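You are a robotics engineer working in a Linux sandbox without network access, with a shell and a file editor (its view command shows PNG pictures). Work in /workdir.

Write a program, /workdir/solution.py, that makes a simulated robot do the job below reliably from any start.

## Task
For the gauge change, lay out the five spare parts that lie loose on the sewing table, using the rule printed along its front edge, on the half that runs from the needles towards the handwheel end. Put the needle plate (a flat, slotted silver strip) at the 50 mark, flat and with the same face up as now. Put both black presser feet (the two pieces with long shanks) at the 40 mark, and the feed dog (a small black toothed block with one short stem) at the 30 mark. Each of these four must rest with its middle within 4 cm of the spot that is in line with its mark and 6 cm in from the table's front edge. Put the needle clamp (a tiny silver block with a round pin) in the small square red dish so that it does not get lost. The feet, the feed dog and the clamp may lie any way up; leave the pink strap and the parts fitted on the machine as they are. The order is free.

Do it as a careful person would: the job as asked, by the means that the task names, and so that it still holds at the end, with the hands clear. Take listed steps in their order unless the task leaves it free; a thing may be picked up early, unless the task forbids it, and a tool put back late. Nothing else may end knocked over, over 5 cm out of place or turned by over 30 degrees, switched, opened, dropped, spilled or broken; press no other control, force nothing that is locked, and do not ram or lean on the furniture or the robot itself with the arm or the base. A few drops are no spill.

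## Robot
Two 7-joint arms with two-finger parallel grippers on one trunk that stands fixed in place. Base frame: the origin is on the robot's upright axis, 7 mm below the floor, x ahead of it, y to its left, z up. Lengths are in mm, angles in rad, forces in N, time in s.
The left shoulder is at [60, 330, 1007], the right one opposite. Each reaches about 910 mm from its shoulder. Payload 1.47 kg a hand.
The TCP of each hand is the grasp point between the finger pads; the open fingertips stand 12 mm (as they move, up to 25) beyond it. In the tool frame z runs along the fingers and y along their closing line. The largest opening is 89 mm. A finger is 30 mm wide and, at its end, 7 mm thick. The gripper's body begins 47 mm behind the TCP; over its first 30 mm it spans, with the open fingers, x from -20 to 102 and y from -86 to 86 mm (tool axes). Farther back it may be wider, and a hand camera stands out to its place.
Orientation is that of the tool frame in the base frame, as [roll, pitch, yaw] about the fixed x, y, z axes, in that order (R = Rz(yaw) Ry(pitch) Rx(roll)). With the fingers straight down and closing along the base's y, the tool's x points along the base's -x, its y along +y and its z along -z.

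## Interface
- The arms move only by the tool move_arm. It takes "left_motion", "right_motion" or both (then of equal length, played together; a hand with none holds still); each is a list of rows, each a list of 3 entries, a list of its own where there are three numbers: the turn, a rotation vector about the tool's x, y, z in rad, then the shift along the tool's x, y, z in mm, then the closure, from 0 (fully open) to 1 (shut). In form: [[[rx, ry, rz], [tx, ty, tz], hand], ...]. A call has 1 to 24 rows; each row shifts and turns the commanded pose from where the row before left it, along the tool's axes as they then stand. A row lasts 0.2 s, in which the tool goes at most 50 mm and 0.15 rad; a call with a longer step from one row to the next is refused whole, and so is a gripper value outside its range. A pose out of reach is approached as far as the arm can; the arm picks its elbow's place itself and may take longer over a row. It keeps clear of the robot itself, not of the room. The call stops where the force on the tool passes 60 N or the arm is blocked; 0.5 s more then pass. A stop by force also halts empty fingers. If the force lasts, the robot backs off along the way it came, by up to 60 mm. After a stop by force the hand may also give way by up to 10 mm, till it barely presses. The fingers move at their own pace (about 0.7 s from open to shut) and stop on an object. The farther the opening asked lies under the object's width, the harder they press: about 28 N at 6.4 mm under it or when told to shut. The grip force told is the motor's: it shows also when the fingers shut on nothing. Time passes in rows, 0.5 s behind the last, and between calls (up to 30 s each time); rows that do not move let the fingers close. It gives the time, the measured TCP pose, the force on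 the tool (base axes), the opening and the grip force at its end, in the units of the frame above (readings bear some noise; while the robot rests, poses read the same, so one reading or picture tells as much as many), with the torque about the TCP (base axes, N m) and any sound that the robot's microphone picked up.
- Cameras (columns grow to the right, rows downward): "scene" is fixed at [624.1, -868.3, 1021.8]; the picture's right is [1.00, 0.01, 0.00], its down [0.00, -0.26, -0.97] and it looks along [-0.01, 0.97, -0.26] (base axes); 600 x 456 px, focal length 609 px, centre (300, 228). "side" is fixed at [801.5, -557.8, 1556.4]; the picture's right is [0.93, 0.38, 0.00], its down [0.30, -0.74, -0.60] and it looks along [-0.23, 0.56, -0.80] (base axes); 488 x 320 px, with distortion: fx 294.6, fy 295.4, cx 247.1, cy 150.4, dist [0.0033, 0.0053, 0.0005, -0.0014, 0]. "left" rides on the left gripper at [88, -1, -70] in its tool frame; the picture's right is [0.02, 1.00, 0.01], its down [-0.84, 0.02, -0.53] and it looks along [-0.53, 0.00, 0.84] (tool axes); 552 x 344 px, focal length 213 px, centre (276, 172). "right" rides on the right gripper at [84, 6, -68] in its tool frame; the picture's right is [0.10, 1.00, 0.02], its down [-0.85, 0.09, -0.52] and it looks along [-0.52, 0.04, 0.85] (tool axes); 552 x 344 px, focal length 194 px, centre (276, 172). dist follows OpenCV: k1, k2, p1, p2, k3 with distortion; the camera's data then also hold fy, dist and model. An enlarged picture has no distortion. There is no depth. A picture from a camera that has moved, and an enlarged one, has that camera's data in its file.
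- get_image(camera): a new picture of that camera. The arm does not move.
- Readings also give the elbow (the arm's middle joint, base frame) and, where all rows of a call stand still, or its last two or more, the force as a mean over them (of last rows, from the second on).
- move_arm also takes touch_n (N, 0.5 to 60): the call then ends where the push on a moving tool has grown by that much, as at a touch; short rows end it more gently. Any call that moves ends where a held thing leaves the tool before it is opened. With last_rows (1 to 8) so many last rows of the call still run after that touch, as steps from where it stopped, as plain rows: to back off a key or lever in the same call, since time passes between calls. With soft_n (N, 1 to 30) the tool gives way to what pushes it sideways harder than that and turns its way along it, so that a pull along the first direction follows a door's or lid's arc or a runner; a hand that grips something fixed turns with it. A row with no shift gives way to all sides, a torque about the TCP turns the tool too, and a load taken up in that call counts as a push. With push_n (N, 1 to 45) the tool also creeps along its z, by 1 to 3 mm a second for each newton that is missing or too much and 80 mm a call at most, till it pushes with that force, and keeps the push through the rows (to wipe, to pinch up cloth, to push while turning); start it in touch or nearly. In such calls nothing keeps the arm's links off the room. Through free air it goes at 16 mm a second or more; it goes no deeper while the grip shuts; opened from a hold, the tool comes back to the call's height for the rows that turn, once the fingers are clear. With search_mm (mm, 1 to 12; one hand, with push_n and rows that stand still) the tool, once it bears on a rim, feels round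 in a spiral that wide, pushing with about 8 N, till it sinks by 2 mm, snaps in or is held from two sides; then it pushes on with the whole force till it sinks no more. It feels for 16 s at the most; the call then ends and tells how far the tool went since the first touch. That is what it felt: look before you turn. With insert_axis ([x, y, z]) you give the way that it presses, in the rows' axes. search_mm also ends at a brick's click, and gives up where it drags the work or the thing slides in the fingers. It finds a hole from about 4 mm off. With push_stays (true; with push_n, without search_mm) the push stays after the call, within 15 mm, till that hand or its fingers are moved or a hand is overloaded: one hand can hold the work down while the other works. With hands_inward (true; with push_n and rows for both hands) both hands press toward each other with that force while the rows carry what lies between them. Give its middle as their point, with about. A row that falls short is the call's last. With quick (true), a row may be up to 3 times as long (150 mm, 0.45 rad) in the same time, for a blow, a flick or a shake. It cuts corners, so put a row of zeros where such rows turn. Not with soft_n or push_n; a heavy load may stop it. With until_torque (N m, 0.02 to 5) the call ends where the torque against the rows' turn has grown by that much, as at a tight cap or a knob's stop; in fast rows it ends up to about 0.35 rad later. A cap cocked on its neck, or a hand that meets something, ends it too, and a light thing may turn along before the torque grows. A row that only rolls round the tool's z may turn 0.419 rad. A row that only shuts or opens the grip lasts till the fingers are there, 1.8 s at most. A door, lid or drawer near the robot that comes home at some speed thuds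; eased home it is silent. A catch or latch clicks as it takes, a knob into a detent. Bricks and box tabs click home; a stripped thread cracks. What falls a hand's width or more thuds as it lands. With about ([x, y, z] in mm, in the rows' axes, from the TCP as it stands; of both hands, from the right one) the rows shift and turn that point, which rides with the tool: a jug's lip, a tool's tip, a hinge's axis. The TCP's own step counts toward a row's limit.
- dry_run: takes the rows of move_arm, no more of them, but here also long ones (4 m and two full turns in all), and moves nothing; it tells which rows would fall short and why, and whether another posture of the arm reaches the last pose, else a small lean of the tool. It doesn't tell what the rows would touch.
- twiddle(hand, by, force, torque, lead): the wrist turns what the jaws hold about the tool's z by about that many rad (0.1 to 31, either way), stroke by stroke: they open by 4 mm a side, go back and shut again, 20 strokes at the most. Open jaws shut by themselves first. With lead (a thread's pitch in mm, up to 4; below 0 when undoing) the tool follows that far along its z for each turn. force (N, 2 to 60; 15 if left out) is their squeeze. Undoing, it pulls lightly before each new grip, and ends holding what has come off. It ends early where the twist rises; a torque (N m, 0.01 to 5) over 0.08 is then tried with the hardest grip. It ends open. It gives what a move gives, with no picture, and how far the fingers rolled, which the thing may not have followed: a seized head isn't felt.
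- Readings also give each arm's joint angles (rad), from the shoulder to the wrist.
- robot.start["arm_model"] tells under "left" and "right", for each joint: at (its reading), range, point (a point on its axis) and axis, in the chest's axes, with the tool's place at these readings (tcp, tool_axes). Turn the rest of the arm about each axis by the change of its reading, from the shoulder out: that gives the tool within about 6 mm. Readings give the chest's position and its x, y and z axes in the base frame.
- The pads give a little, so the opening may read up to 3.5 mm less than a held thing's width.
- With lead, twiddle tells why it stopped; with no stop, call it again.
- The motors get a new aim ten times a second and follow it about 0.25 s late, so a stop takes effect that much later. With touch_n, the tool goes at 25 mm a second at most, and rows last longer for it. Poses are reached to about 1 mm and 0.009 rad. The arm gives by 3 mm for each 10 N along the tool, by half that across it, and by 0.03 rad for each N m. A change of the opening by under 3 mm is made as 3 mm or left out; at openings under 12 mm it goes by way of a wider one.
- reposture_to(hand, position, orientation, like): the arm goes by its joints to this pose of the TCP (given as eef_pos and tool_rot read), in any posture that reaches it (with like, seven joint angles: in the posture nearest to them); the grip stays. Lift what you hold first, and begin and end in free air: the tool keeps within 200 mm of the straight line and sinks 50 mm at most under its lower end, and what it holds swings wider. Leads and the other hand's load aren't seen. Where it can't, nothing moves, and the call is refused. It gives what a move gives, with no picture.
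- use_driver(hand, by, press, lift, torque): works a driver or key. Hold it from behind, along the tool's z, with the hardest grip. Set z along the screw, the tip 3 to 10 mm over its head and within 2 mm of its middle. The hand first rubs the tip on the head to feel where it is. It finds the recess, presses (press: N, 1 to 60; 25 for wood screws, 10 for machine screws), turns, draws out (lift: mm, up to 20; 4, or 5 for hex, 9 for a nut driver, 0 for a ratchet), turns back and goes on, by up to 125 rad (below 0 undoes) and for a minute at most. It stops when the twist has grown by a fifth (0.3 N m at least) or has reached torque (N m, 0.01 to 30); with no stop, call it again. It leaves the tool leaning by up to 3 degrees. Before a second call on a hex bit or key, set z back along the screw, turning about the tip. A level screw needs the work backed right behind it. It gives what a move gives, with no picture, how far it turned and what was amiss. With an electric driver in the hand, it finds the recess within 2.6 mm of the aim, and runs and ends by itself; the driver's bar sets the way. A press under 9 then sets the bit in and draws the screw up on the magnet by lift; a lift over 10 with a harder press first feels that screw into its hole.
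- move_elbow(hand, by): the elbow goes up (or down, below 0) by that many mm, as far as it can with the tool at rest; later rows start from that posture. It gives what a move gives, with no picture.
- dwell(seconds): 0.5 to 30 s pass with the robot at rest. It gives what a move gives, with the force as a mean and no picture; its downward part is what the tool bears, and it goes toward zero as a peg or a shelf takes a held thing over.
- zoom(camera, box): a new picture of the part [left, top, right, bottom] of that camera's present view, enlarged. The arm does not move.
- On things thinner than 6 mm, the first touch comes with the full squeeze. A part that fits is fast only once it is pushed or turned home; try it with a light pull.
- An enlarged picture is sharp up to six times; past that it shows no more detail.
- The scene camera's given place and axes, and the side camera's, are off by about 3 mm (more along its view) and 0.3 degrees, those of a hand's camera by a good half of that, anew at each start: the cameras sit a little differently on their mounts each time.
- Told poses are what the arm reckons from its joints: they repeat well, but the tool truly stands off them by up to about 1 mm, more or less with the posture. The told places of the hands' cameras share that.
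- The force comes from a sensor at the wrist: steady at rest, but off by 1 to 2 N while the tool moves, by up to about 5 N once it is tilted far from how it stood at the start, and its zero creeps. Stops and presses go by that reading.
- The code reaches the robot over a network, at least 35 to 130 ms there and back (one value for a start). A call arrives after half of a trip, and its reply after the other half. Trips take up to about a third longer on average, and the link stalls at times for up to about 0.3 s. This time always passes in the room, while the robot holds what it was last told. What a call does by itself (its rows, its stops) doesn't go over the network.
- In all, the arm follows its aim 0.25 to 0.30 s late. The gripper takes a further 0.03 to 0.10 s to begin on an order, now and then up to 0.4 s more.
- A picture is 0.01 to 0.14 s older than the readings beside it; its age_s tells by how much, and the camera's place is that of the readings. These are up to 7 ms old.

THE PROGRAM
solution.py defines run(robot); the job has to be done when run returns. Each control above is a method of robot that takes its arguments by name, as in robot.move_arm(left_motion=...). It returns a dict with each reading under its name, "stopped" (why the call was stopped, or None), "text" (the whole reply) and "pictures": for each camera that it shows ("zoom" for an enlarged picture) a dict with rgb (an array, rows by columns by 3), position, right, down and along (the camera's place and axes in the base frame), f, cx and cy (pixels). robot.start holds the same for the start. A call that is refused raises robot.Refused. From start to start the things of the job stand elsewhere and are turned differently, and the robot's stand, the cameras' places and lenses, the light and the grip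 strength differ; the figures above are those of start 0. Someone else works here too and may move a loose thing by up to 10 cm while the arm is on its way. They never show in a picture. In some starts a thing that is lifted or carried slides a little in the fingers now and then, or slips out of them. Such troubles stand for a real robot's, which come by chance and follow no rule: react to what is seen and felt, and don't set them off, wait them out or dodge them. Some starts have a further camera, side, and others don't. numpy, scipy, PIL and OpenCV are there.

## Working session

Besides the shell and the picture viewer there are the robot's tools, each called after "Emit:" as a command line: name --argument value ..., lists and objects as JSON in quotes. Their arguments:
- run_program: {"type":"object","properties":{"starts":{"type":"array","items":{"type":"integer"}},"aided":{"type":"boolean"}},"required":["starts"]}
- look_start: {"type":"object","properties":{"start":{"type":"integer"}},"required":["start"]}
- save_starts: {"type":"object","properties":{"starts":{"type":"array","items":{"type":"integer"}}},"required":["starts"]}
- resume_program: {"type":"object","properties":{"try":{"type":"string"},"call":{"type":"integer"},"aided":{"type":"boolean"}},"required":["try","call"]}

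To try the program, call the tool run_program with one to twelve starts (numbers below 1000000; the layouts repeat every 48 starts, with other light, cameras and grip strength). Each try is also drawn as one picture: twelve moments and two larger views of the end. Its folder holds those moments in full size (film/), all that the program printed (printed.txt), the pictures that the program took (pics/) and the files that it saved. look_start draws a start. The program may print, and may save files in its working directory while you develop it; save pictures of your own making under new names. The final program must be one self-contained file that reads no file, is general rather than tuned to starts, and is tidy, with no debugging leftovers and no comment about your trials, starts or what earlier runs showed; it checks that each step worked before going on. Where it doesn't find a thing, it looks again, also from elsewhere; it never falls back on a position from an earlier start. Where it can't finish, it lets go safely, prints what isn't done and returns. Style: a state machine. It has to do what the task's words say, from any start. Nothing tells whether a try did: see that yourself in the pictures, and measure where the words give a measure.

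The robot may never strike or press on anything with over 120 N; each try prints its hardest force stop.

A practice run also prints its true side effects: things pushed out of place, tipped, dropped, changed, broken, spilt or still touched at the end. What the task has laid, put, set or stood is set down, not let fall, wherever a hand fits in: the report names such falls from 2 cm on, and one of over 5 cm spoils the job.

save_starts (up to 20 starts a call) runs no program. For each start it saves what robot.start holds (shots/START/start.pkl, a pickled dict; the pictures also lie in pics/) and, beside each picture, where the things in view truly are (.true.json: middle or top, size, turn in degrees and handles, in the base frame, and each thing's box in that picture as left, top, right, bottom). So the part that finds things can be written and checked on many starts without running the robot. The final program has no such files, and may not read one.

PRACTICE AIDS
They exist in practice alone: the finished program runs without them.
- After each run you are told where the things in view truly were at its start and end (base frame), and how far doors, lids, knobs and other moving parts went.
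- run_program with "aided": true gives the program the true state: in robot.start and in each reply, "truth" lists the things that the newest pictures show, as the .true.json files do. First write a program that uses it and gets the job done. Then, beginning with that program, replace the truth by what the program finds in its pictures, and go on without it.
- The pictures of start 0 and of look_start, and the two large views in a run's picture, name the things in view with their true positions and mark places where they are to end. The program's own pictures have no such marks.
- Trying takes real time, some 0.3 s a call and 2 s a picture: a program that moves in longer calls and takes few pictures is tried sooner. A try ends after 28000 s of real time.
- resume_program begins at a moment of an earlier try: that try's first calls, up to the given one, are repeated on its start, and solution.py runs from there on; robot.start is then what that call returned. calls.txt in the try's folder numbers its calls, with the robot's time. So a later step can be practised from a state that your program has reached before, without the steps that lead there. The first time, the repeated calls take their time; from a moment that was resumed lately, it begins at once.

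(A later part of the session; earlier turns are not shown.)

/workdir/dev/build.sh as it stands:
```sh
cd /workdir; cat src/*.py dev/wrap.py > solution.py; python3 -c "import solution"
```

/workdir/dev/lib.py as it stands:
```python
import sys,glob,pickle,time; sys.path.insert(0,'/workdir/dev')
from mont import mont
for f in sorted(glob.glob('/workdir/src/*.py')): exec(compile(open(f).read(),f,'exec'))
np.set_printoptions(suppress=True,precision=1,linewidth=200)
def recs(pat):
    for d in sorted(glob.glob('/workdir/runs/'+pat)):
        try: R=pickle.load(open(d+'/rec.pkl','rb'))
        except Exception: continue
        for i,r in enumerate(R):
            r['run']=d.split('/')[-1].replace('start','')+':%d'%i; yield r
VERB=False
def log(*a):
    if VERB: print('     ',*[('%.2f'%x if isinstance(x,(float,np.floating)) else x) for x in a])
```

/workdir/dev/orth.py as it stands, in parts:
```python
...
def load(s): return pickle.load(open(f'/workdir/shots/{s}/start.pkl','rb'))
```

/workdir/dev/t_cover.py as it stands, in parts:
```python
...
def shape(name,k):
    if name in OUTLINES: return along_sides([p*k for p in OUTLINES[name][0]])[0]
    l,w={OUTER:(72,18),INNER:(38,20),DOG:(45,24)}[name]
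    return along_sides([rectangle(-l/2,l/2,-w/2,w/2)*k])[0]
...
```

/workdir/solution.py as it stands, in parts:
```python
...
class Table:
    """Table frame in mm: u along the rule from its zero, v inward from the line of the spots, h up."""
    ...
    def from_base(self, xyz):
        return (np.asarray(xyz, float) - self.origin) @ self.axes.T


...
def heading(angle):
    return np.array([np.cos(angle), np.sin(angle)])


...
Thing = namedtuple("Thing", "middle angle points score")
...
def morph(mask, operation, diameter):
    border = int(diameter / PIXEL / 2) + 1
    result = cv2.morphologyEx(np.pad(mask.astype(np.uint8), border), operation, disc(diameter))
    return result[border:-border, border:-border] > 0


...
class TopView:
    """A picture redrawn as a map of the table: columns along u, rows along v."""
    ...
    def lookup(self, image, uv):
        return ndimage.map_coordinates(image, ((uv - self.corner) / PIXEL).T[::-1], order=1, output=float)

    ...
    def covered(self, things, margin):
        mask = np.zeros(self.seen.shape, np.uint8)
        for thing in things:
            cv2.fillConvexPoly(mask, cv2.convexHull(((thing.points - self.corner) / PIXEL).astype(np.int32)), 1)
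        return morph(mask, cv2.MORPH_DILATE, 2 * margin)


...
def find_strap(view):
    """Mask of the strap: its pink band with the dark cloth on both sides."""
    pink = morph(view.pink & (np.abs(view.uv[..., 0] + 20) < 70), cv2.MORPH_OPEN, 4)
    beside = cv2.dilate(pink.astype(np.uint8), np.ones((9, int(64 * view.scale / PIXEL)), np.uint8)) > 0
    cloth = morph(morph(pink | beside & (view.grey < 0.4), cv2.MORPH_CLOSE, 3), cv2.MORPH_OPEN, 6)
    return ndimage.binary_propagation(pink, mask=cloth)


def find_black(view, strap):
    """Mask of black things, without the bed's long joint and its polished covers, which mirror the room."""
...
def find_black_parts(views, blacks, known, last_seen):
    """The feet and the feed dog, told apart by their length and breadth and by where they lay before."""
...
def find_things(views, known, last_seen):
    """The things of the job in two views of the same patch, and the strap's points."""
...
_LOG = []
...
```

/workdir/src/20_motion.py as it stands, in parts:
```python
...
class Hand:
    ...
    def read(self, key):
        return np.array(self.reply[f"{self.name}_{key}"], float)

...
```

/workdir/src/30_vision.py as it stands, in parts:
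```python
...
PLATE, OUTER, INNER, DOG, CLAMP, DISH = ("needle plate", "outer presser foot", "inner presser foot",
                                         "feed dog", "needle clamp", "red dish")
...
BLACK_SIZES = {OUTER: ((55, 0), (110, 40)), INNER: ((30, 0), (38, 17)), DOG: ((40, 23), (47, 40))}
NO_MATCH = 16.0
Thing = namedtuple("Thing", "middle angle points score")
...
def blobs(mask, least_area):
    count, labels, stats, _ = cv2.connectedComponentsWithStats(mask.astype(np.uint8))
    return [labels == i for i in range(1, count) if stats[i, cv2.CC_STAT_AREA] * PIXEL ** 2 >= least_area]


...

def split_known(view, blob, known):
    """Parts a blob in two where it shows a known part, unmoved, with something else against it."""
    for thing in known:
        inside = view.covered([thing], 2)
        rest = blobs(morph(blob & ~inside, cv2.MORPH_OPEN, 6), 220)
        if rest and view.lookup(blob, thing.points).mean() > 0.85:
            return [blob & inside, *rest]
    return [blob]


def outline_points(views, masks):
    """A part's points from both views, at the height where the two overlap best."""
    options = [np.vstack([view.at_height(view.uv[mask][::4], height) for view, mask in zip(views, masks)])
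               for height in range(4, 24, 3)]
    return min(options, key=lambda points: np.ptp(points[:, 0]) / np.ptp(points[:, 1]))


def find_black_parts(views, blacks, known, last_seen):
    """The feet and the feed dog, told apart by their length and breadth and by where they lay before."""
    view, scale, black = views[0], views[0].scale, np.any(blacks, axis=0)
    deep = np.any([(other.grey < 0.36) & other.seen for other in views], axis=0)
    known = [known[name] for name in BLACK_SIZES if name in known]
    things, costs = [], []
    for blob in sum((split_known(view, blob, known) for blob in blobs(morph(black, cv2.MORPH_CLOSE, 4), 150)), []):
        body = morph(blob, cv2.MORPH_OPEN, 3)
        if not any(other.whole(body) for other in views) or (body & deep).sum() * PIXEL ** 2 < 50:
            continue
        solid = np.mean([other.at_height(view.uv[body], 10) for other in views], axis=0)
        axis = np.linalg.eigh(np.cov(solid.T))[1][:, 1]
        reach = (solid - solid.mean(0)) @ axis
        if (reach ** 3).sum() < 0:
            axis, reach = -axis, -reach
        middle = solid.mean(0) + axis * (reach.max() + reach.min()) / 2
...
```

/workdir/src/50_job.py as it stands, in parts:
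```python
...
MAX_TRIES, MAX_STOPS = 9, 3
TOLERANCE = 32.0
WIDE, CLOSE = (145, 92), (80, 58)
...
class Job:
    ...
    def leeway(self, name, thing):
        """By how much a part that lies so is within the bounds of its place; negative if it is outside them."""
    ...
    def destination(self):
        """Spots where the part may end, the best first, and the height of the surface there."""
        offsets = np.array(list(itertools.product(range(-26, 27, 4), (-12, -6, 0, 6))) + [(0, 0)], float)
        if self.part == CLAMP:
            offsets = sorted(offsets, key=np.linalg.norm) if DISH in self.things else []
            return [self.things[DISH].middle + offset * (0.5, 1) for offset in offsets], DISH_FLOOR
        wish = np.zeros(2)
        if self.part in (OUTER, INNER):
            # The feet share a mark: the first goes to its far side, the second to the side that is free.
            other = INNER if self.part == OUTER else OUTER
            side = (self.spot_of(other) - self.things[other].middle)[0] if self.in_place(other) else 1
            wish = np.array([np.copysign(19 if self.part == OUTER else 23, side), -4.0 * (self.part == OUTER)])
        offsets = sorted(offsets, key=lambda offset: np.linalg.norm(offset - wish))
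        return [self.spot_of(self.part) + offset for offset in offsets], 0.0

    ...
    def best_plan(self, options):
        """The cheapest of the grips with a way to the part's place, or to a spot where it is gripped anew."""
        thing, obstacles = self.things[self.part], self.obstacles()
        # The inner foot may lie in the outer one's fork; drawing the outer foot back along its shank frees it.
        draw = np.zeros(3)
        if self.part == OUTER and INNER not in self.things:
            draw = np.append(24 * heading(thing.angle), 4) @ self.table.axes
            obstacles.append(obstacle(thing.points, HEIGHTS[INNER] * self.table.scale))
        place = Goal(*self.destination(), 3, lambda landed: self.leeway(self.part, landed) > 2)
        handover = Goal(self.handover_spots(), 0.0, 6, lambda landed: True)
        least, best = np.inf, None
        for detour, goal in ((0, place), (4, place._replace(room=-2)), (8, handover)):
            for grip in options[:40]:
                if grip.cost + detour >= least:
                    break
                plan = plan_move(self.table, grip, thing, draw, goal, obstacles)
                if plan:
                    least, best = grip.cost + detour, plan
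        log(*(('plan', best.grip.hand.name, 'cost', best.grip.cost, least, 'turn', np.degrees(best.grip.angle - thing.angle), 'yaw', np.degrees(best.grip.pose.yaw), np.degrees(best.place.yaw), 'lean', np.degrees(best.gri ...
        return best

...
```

```bash
cd /workdir && cat > dev/t_4110.py <<'EOF'
import sys, json, pickle, numpy as np, cv2
from PIL import Image
sys.path.insert(0,'/workdir')
import solution as S
rec=pickle.load(open('runs/023_start4110/rec.pkl','rb')); T=S.Table(*rec[-1]['table'])
def pic(n):
    p={k:np.array(v) if isinstance(v,list) else v for k,v in json.load(open(f'runs/022_start4110/pics/{n:03d}_zoom.json')).items()}
    p['rgb']=np.array(Image.open(f'runs/022_start4110/pics/{n:03d}_zoom.png').convert('RGB')); p['hidden']=np.zeros(p['rgb'].shape[:2],np.uint8); return p
things={}; last={}; tiles=[]
for ns,spot,half,pop in (((128,130),(430,-6),S.CLOSE,0),((152,155),(386,0),S.CLOSE,0),((157,159),(382,0),S.CLOSE,0),((173,175),(386,0),S.CLOSE,1),((177,179),(386,0),(160,110),1),((182,184),(412,8),(160,100),1),((197,200),(428,-6),S.CLOSE,1)):
    if pop: things.pop(S.INNER,None)
    views=[S.TopView(T,pic(n),spot,half) for n in ns]; S._LOG.clear()
    found,_=S.find_things(views,things,last)
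    print(ns,{k:np.round(t.middle) for k,t in found.items()},[l for l in S._LOG if l.startswith('black')], {k: round(np.ptp(t.points@S.heading(t.angle))) for k,t in found.items()})
    blacks=[S.find_black(v,S.find_strap(v)) for v in views]
    blob=S.morph(np.any(blacks,axis=0),cv2.MORPH_CLOSE,4)
    if S.OUTER in things: print('   share',views[0].lookup(blob,things[S.OUTER].points).mean())
    im=np.dstack([blacks[0],blacks[1],views[0].covered([things[S.OUTER]] if S.OUTER in things else [],2)]).astype(np.uint8)*255
    c=((np.array([410,0])-views[0].corner)/S.PIXEL).astype(int); im=np.pad(im,((200,200),(200,200),(0,0)))[c[1]+100:c[1]+300,c[0]+70:c[0]+330][::-1]; tiles.append(im)
    things.update(found); last.update({k:t.middle for k,t in found.items()})
tiles.append(tiles[0]*0)
Image.fromarray(np.vstack([np.hstack(tiles[:4]),np.hstack(tiles[4:])])).save('/tmp/t.png')
EOF
python3 dev/t_4110.py
```

```text
(128, 130) {'outer presser foot': array([428.,  -7.])} ['black [427.6  -7.2] [59.7 28. ] 1252.64 1200.50'] {'outer presser foot': 58}
(152, 155) {'outer presser foot': array([430.,  -7.]), 'inner presser foot': array([385.,  -1.])} ['black [429.8  -7. ] [59.1 28.7] 1186.30 1173.50', 'black [384.6  -0.7] [41.8 12.6] 482.71 486.00'] {'outer presser foot': 57, 'inner presser foot': 43}
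   share 0.8841773225112347
(157, 159) {'outer presser foot': array([431.,  -7.]), 'inner presser foot': array([385.,  -1.])} ['black [430.5  -7.3] [59.9 28.3] 1159.01 1137.00', 'black [385.1  -0.6] [41.8 12.6] 479.18 477.00'] {'outer presser foot': 57, 'inner presser foot': 41}
   share 0.7322274555235114
(173, 175) {'outer presser foot': array([412.,  -6.])} ['black [412.3  -6.4] [90.2 29.1] 1667.36 1604.50'] {'outer presser foot': 87}
   share 0.7610717242253819
(177, 179) {'outer presser foot': array([412.,  -6.]), 'needle plate': array([520.,  -0.])} ['black [490.6 -50.2] [25.5 10.3] 191.72 194.00', 'black [411.5  -5.8] [87.5 17.8] 1585.97 1513.25'] {'outer presser foot': 85, 'needle plate': 67}
   share 0.8309255931627008
(182, 184) {'inner presser foot': array([526., -47.]), 'outer presser foot': array([410.,  -5.]), 'needle plate': array([519.,  -1.])} ['black [526.  -47.5] [36.6 17.2] 451.65 466.00', 'black [409.8  -5.2] [86.7 18.4] 1661.95 1502.00'] {'inner presser foot': 37, 'outer presser foot': 81, 'needle plate': 67}
   share 0.9189103994099713
(197, 200) {'outer presser foot': array([410.,  -6.])} ['black [410.5  -5.6] [89.  28.3] 1713.70 1537.75'] {'outer presser foot': 82}
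   share 0.9229005838152431
```

View /tmp/t.png

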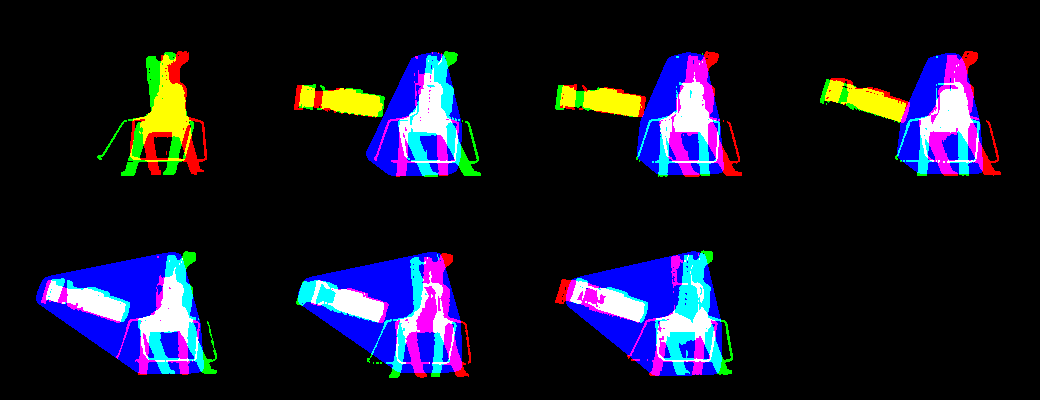

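```bash
cd /workdir && cat dev/t_pairs.py; nproc; python3 - <<'EOF'
p='src/30_vision.py'; s=open(p).read()
old=s[s.index('def split_known'):s.index('def outline_points')]
new='''def split_blob(view, blob, black, known):
    """Parts a blob that shows two things: joined by a mere wire, or one of them known and unmoved."""
    if max(cv2.minAreaRect(view.uv[blob].astype(np.float32))[1]) > LONGEST_PART * view.scale:
        bodies = blobs(morph(morph(blob & black, cv2.MORPH_OPEN, 3), cv2.MORPH_CLOSE, 4), 300)
        if len(bodies) > 1:
            nearest = np.argmin([ndimage.distance_transform_edt(~body) for body in bodies], axis=0)
            return [blob & (nearest == i) for i in range(len(bodies))]
    for thing in known:
        inside = view.covered([thing], 2)
        rest = blobs(morph(blob & ~inside, cv2.MORPH_OPEN, 6), 220)
        if rest and view.lookup(morph(blob, cv2.MORPH_DILATE, 4), thing.points).mean() > 0.85:
            return [blob & inside, *rest]
    return [blob]


'''
s=s.replace(old,new)
s=s.replace('''    for blob in sum((split_known(view, blob, known) for blob in blobs(morph(black, cv2.MORPH_CLOSE, 4), 150)), []):
''','''    clumps = blobs(morph(black, cv2.MORPH_CLOSE, 4), 150)
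    for blob in sum((split_blob(view, clump, black, known) for clump in clumps), []):
''')
s=s.replace("NO_MATCH = 16.0","LONGEST_PART, NO_MATCH = 76.0, 16.0")
open(p,'w').write(s)
p='src/50_job.py'; s=open(p).read()
s=s.replace("TOLERANCE = 32.0","TOLERANCE, SCATTER = 35.0, 5.0")
s=s.replace("self.leeway(self.part, landed) > 2)","self.leeway(self.part, landed) > SCATTER)")
s=s.replace("np.copysign(19 if self.part == OUTER else 23, side)","np.copysign(23, side)")
open(p,'w').write(s)
EOF
sh dev/build.sh; python3 dev/t_4110.py
```

```text
# replays find_things on all recorded pairs of look pictures, against the truth
exec(open('/workdir/dev/lib.py').read())
from multiprocessing import Pool
cv2.setNumThreads(1)
def pairs(pat):
    prev=None
    for r in recs(pat):
        if r['tag']!='look': prev=None; continue
        if prev is not None and np.allclose(prev['uv'],r['uv']): yield prev,r; prev=None
        else: prev=r
L=[]
def log(*a): L.append(a)
def one(pr):
    a,b=pr; T=Table(*a['table']); L.clear()
    vs=[TopView(T,r['pic'],r['uv'],r['half']) for r in pr]
    found,_=find_things(vs,{},{})
    out=[];stats=[]
    for n in HEIGHTS:
        t=b['truth'].get('three eighths '+n if n!=DISH else 'screw dish')
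        uv=T.from_base(t.get('centre',t.get('top')))[:2] if t else np.array([9e3,9e3])
        inview=(abs(uv-b['uv'])<np.array(b['half'])-{DISH:55,PLATE:36,OUTER:38,DOG:28,INNER:24,CLAMP:16}[n]).all()
        if n in found:
            e=np.linalg.norm(found[n].middle-uv)
            if e>{OUTER:17,DOG:9,INNER:7}.get(n,3): out.append('%s WRONG %s at %s true %s score %.2f'%(b['run'],n,found[n].middle,uv,found[n].score))
        elif inview and not (n==INNER and OUTER in found and np.linalg.norm(found[OUTER].middle-uv)<20): out.append('%s MISS %s true %s'%(b['run'],n,uv))
        for l in L:
            if l[0]=='scores' and l[1]==n[7:]: stats.append((n,np.linalg.norm(l[3]-uv)<5,inview,l[2],b['run'],l[3]))
    return out,stats
if __name__=='__main__':
    with Pool(4) as p: res=p.map(one,list(pairs(sys.argv[1])))
    print(len(res),'pairs')
    for o,_ in res:
        for l in o: print(l)
    st=[s for _,ss in res for s in ss]
    for n in (PLATE,CLAMP):
        print(n,'true lowest',[(round(float(s[3]),2),s[4]) for s in sorted([s for s in st if s[0]==n and s[1] and s[2]],key=lambda s:s[3])[:5]])
        print(n,'false highest',[(round(float(s[3]),2),s[4],np.round(s[5]).tolist()) for s in sorted([s for s in st if s[0]==n and not s[1]],key=lambda s:-s[3])[:5]])
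2
(128, 130) {'outer presser foot': array([428.,  -7.])} ['black [427.6  -7.2] [59.7 28. ] 1252.64 1200.50'] {'outer presser foot': 58}
(152, 155) {'outer presser foot': array([430.,  -7.]), 'inner presser foot': array([385.,  -1.])} ['black [429.8  -7. ] [59.1 28.7] 1186.30 1173.50', 'black [384.6  -0.7] [41.8 12.6] 482.71 486.00'] {'outer presser foot': 57, 'inner presser foot': 43}
   share 0.8841773225112347
(157, 159) {'outer presser foot': array([431.,  -7.]), 'inner presser foot': array([385.,  -1.])} ['black [430.5  -7.3] [59.9 28.3] 1159.01 1137.00', 'black [385.1  -0.6] [41.8 12.6] 479.18 477.00'] {'outer presser foot': 57, 'inner presser foot': 41}
   share 0.7322274555235114
(173, 175) {'outer presser foot': array([430.,  -7.]), 'inner presser foot': array([389.,  -1.])} ['black [430.4  -7. ] [59.5 29.1] 1169.36 1112.25', 'black [389.1  -0.7] [44.1 12.6] 498.00 492.25'] {'outer presser foot': 57, 'inner presser foot': 46}
   share 0.7610717242253819
(177, 179) {'outer presser foot': array([430.,  -7.]), 'inner presser foot': array([389.,  -1.]), 'needle plate': array([520.,  -0.])} ['black [490.6 -50.2] [25.5 10.3] 191.72 194.00', 'black [430.1  -6.8] [59.  17.8] 1099.73 1041.50', 'black [389.4  -0.8] [43.6 12.9] 485.53 471.25'] {'outer presser foot': 57, 'inner presser foot': 45, 'needle plate': 67}
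   share 0.7682064057303721
(182, 184) {'inner presser foot': array([526., -47.]), 'outer presser foot': array([429.,  -8.]), 'feed dog': array([388.,  -1.]), 'needle plate': array([519.,  -1.])} ['black [526.  -47.5] [36.6 17.2] 451.65 466.00', 'black [428.6  -7.7] [59.6 18.4] 1150.31 1000.25', 'black [388.3  -0.9] [44.7 12.9] 511.64 501.75'] {'inner presser foot': 37, 'outer presser foot': 58, 'feed dog': 44, 'needle plate': 67}
   share 0.8888858148638241
(197, 200) {'outer presser foot': array([429.,  -7.]), 'feed dog': array([388.,  -1.])} ['black [428.8  -7.1] [59.3 28.3] 1193.59 1028.00', 'black [388.2  -0.8] [45.1 13.5] 520.11 509.75'] {'outer presser foot': 57, 'feed dog': 44}
   share 0.9071642828085906
```

```bash
cd /workdir && cat > dev/t_black_regress.py <<'EOF'
import sys, glob, pickle, numpy as np, cv2, importlib.util
from multiprocessing import Pool
cv2.setNumThreads(1)
def load(p,n):
    sp=importlib.util.spec_from_file_location(n,p); m=importlib.util.module_from_spec(sp); sp.loader.exec_module(m); return m
A=load('/workdir/dev/final_v1.py','A'); B=load('/workdir/solution.py','B')
def one(d):
    try: rec=pickle.load(open(d+'/rec.pkl','rb'))
    except Exception: return 0,[]
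    out=[]; prev=None; n=0
    for i,r in enumerate(rec):
        if r['tag']!='look': prev=None; continue
        if prev is None or not np.allclose(prev['uv'],r['uv']): prev=r; continue
        pr=(prev,r); prev=None; n+=1
        T=B.Table(*r['table']); vs=[B.TopView(T,x['pic'],x['uv'],x['half']) for x in pr]
        blacks=[B.find_black(v,B.find_strap(v)) for v in vs]
        known={k:B.Thing(*x) for k,x in r['things'].items()}; last={k:t.middle for k,t in known.items()}
        res=[]
        for M in (A,B):
            f=M.find_black_parts(vs,blacks,known,last); res.append({k[:5]:np.round(t.middle).tolist() for k,t in f.items()})
        if res[0]!=res[1]:
            tr={k[:5]:np.round(T.from_base(r['truth']['three eighths '+k]['centre'])[:2]).tolist() for k in B.BLACK_SIZES if 'three eighths '+k in r['truth']}
            out.append(f"{d[14:]} {i} old {res[0]} new {res[1]} true {tr}")
    return n,out
if __name__=='__main__':
    with Pool(2) as p: res=p.map(one,sorted(glob.glob('/workdir/runs/01[5-9]*')+glob.glob('/workdir/runs/02*')),1)
    print(sum(n for n,_ in res),'pairs')
    for _,o in res:
        for l in o: print(l)
EOF
time python3 dev/t_black_regress.py | cut -c1-330
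```

```text
776 pairs
016_start35 25 old {'outer': [436.0, 12.0], 'inner': [390.0, -1.0]} new {'inner': [391.0, -1.0], 'outer': [439.0, 15.0]} true {'outer': [440.0, 25.0], 'inner': [390.0, 0.0], 'feed ': [79.0, 15.0]}
016_start35 27 old {'outer': [435.0, 13.0], 'inner': [389.0, -1.0]} new {'outer': [436.0, 13.0], 'inner': [391.0, -0.0]} true {'outer': [440.0, 25.0], 'inner': [390.0, 0.0], 'feed ': [79.0, 15.0]}
018_start70 23 old {'outer': [431.0, -6.0], 'inner': [391.0, 2.0]} new {'outer': [432.0, -5.0], 'inner': [392.0, 1.0]} true {'outer': [432.0, 6.0], 'inner': [392.0, 1.0], 'feed ': [80.0, 14.0]}
018_start70 44 old {'inner': [391.0, 1.0], 'outer': [432.0, -4.0], 'feed ': [316.0, 0.0]} new {'outer': [431.0, -6.0], 'inner': [393.0, 0.0], 'feed ': [316.0, 0.0]} true {'outer': [432.0, 6.0], 'inner': [392.0, 1.0], 'feed ': [311.0, 0.0]}
021_start56 59 old {'outer': [399.0, -7.0], 'inner': [362.0, -1.0], 'feed ': [290.0, 1.0]} new {'outer': [400.0, -7.0], 'inner': [362.0, -1.0], 'feed ': [290.0, 1.0]} true {'outer': [400.0, 5.0], 'inner': [363.0, 0.0], 'feed ': [285.0, 2.0]}
real	0m39.260s
user	1m13.613s
sys	0m3.077s
```

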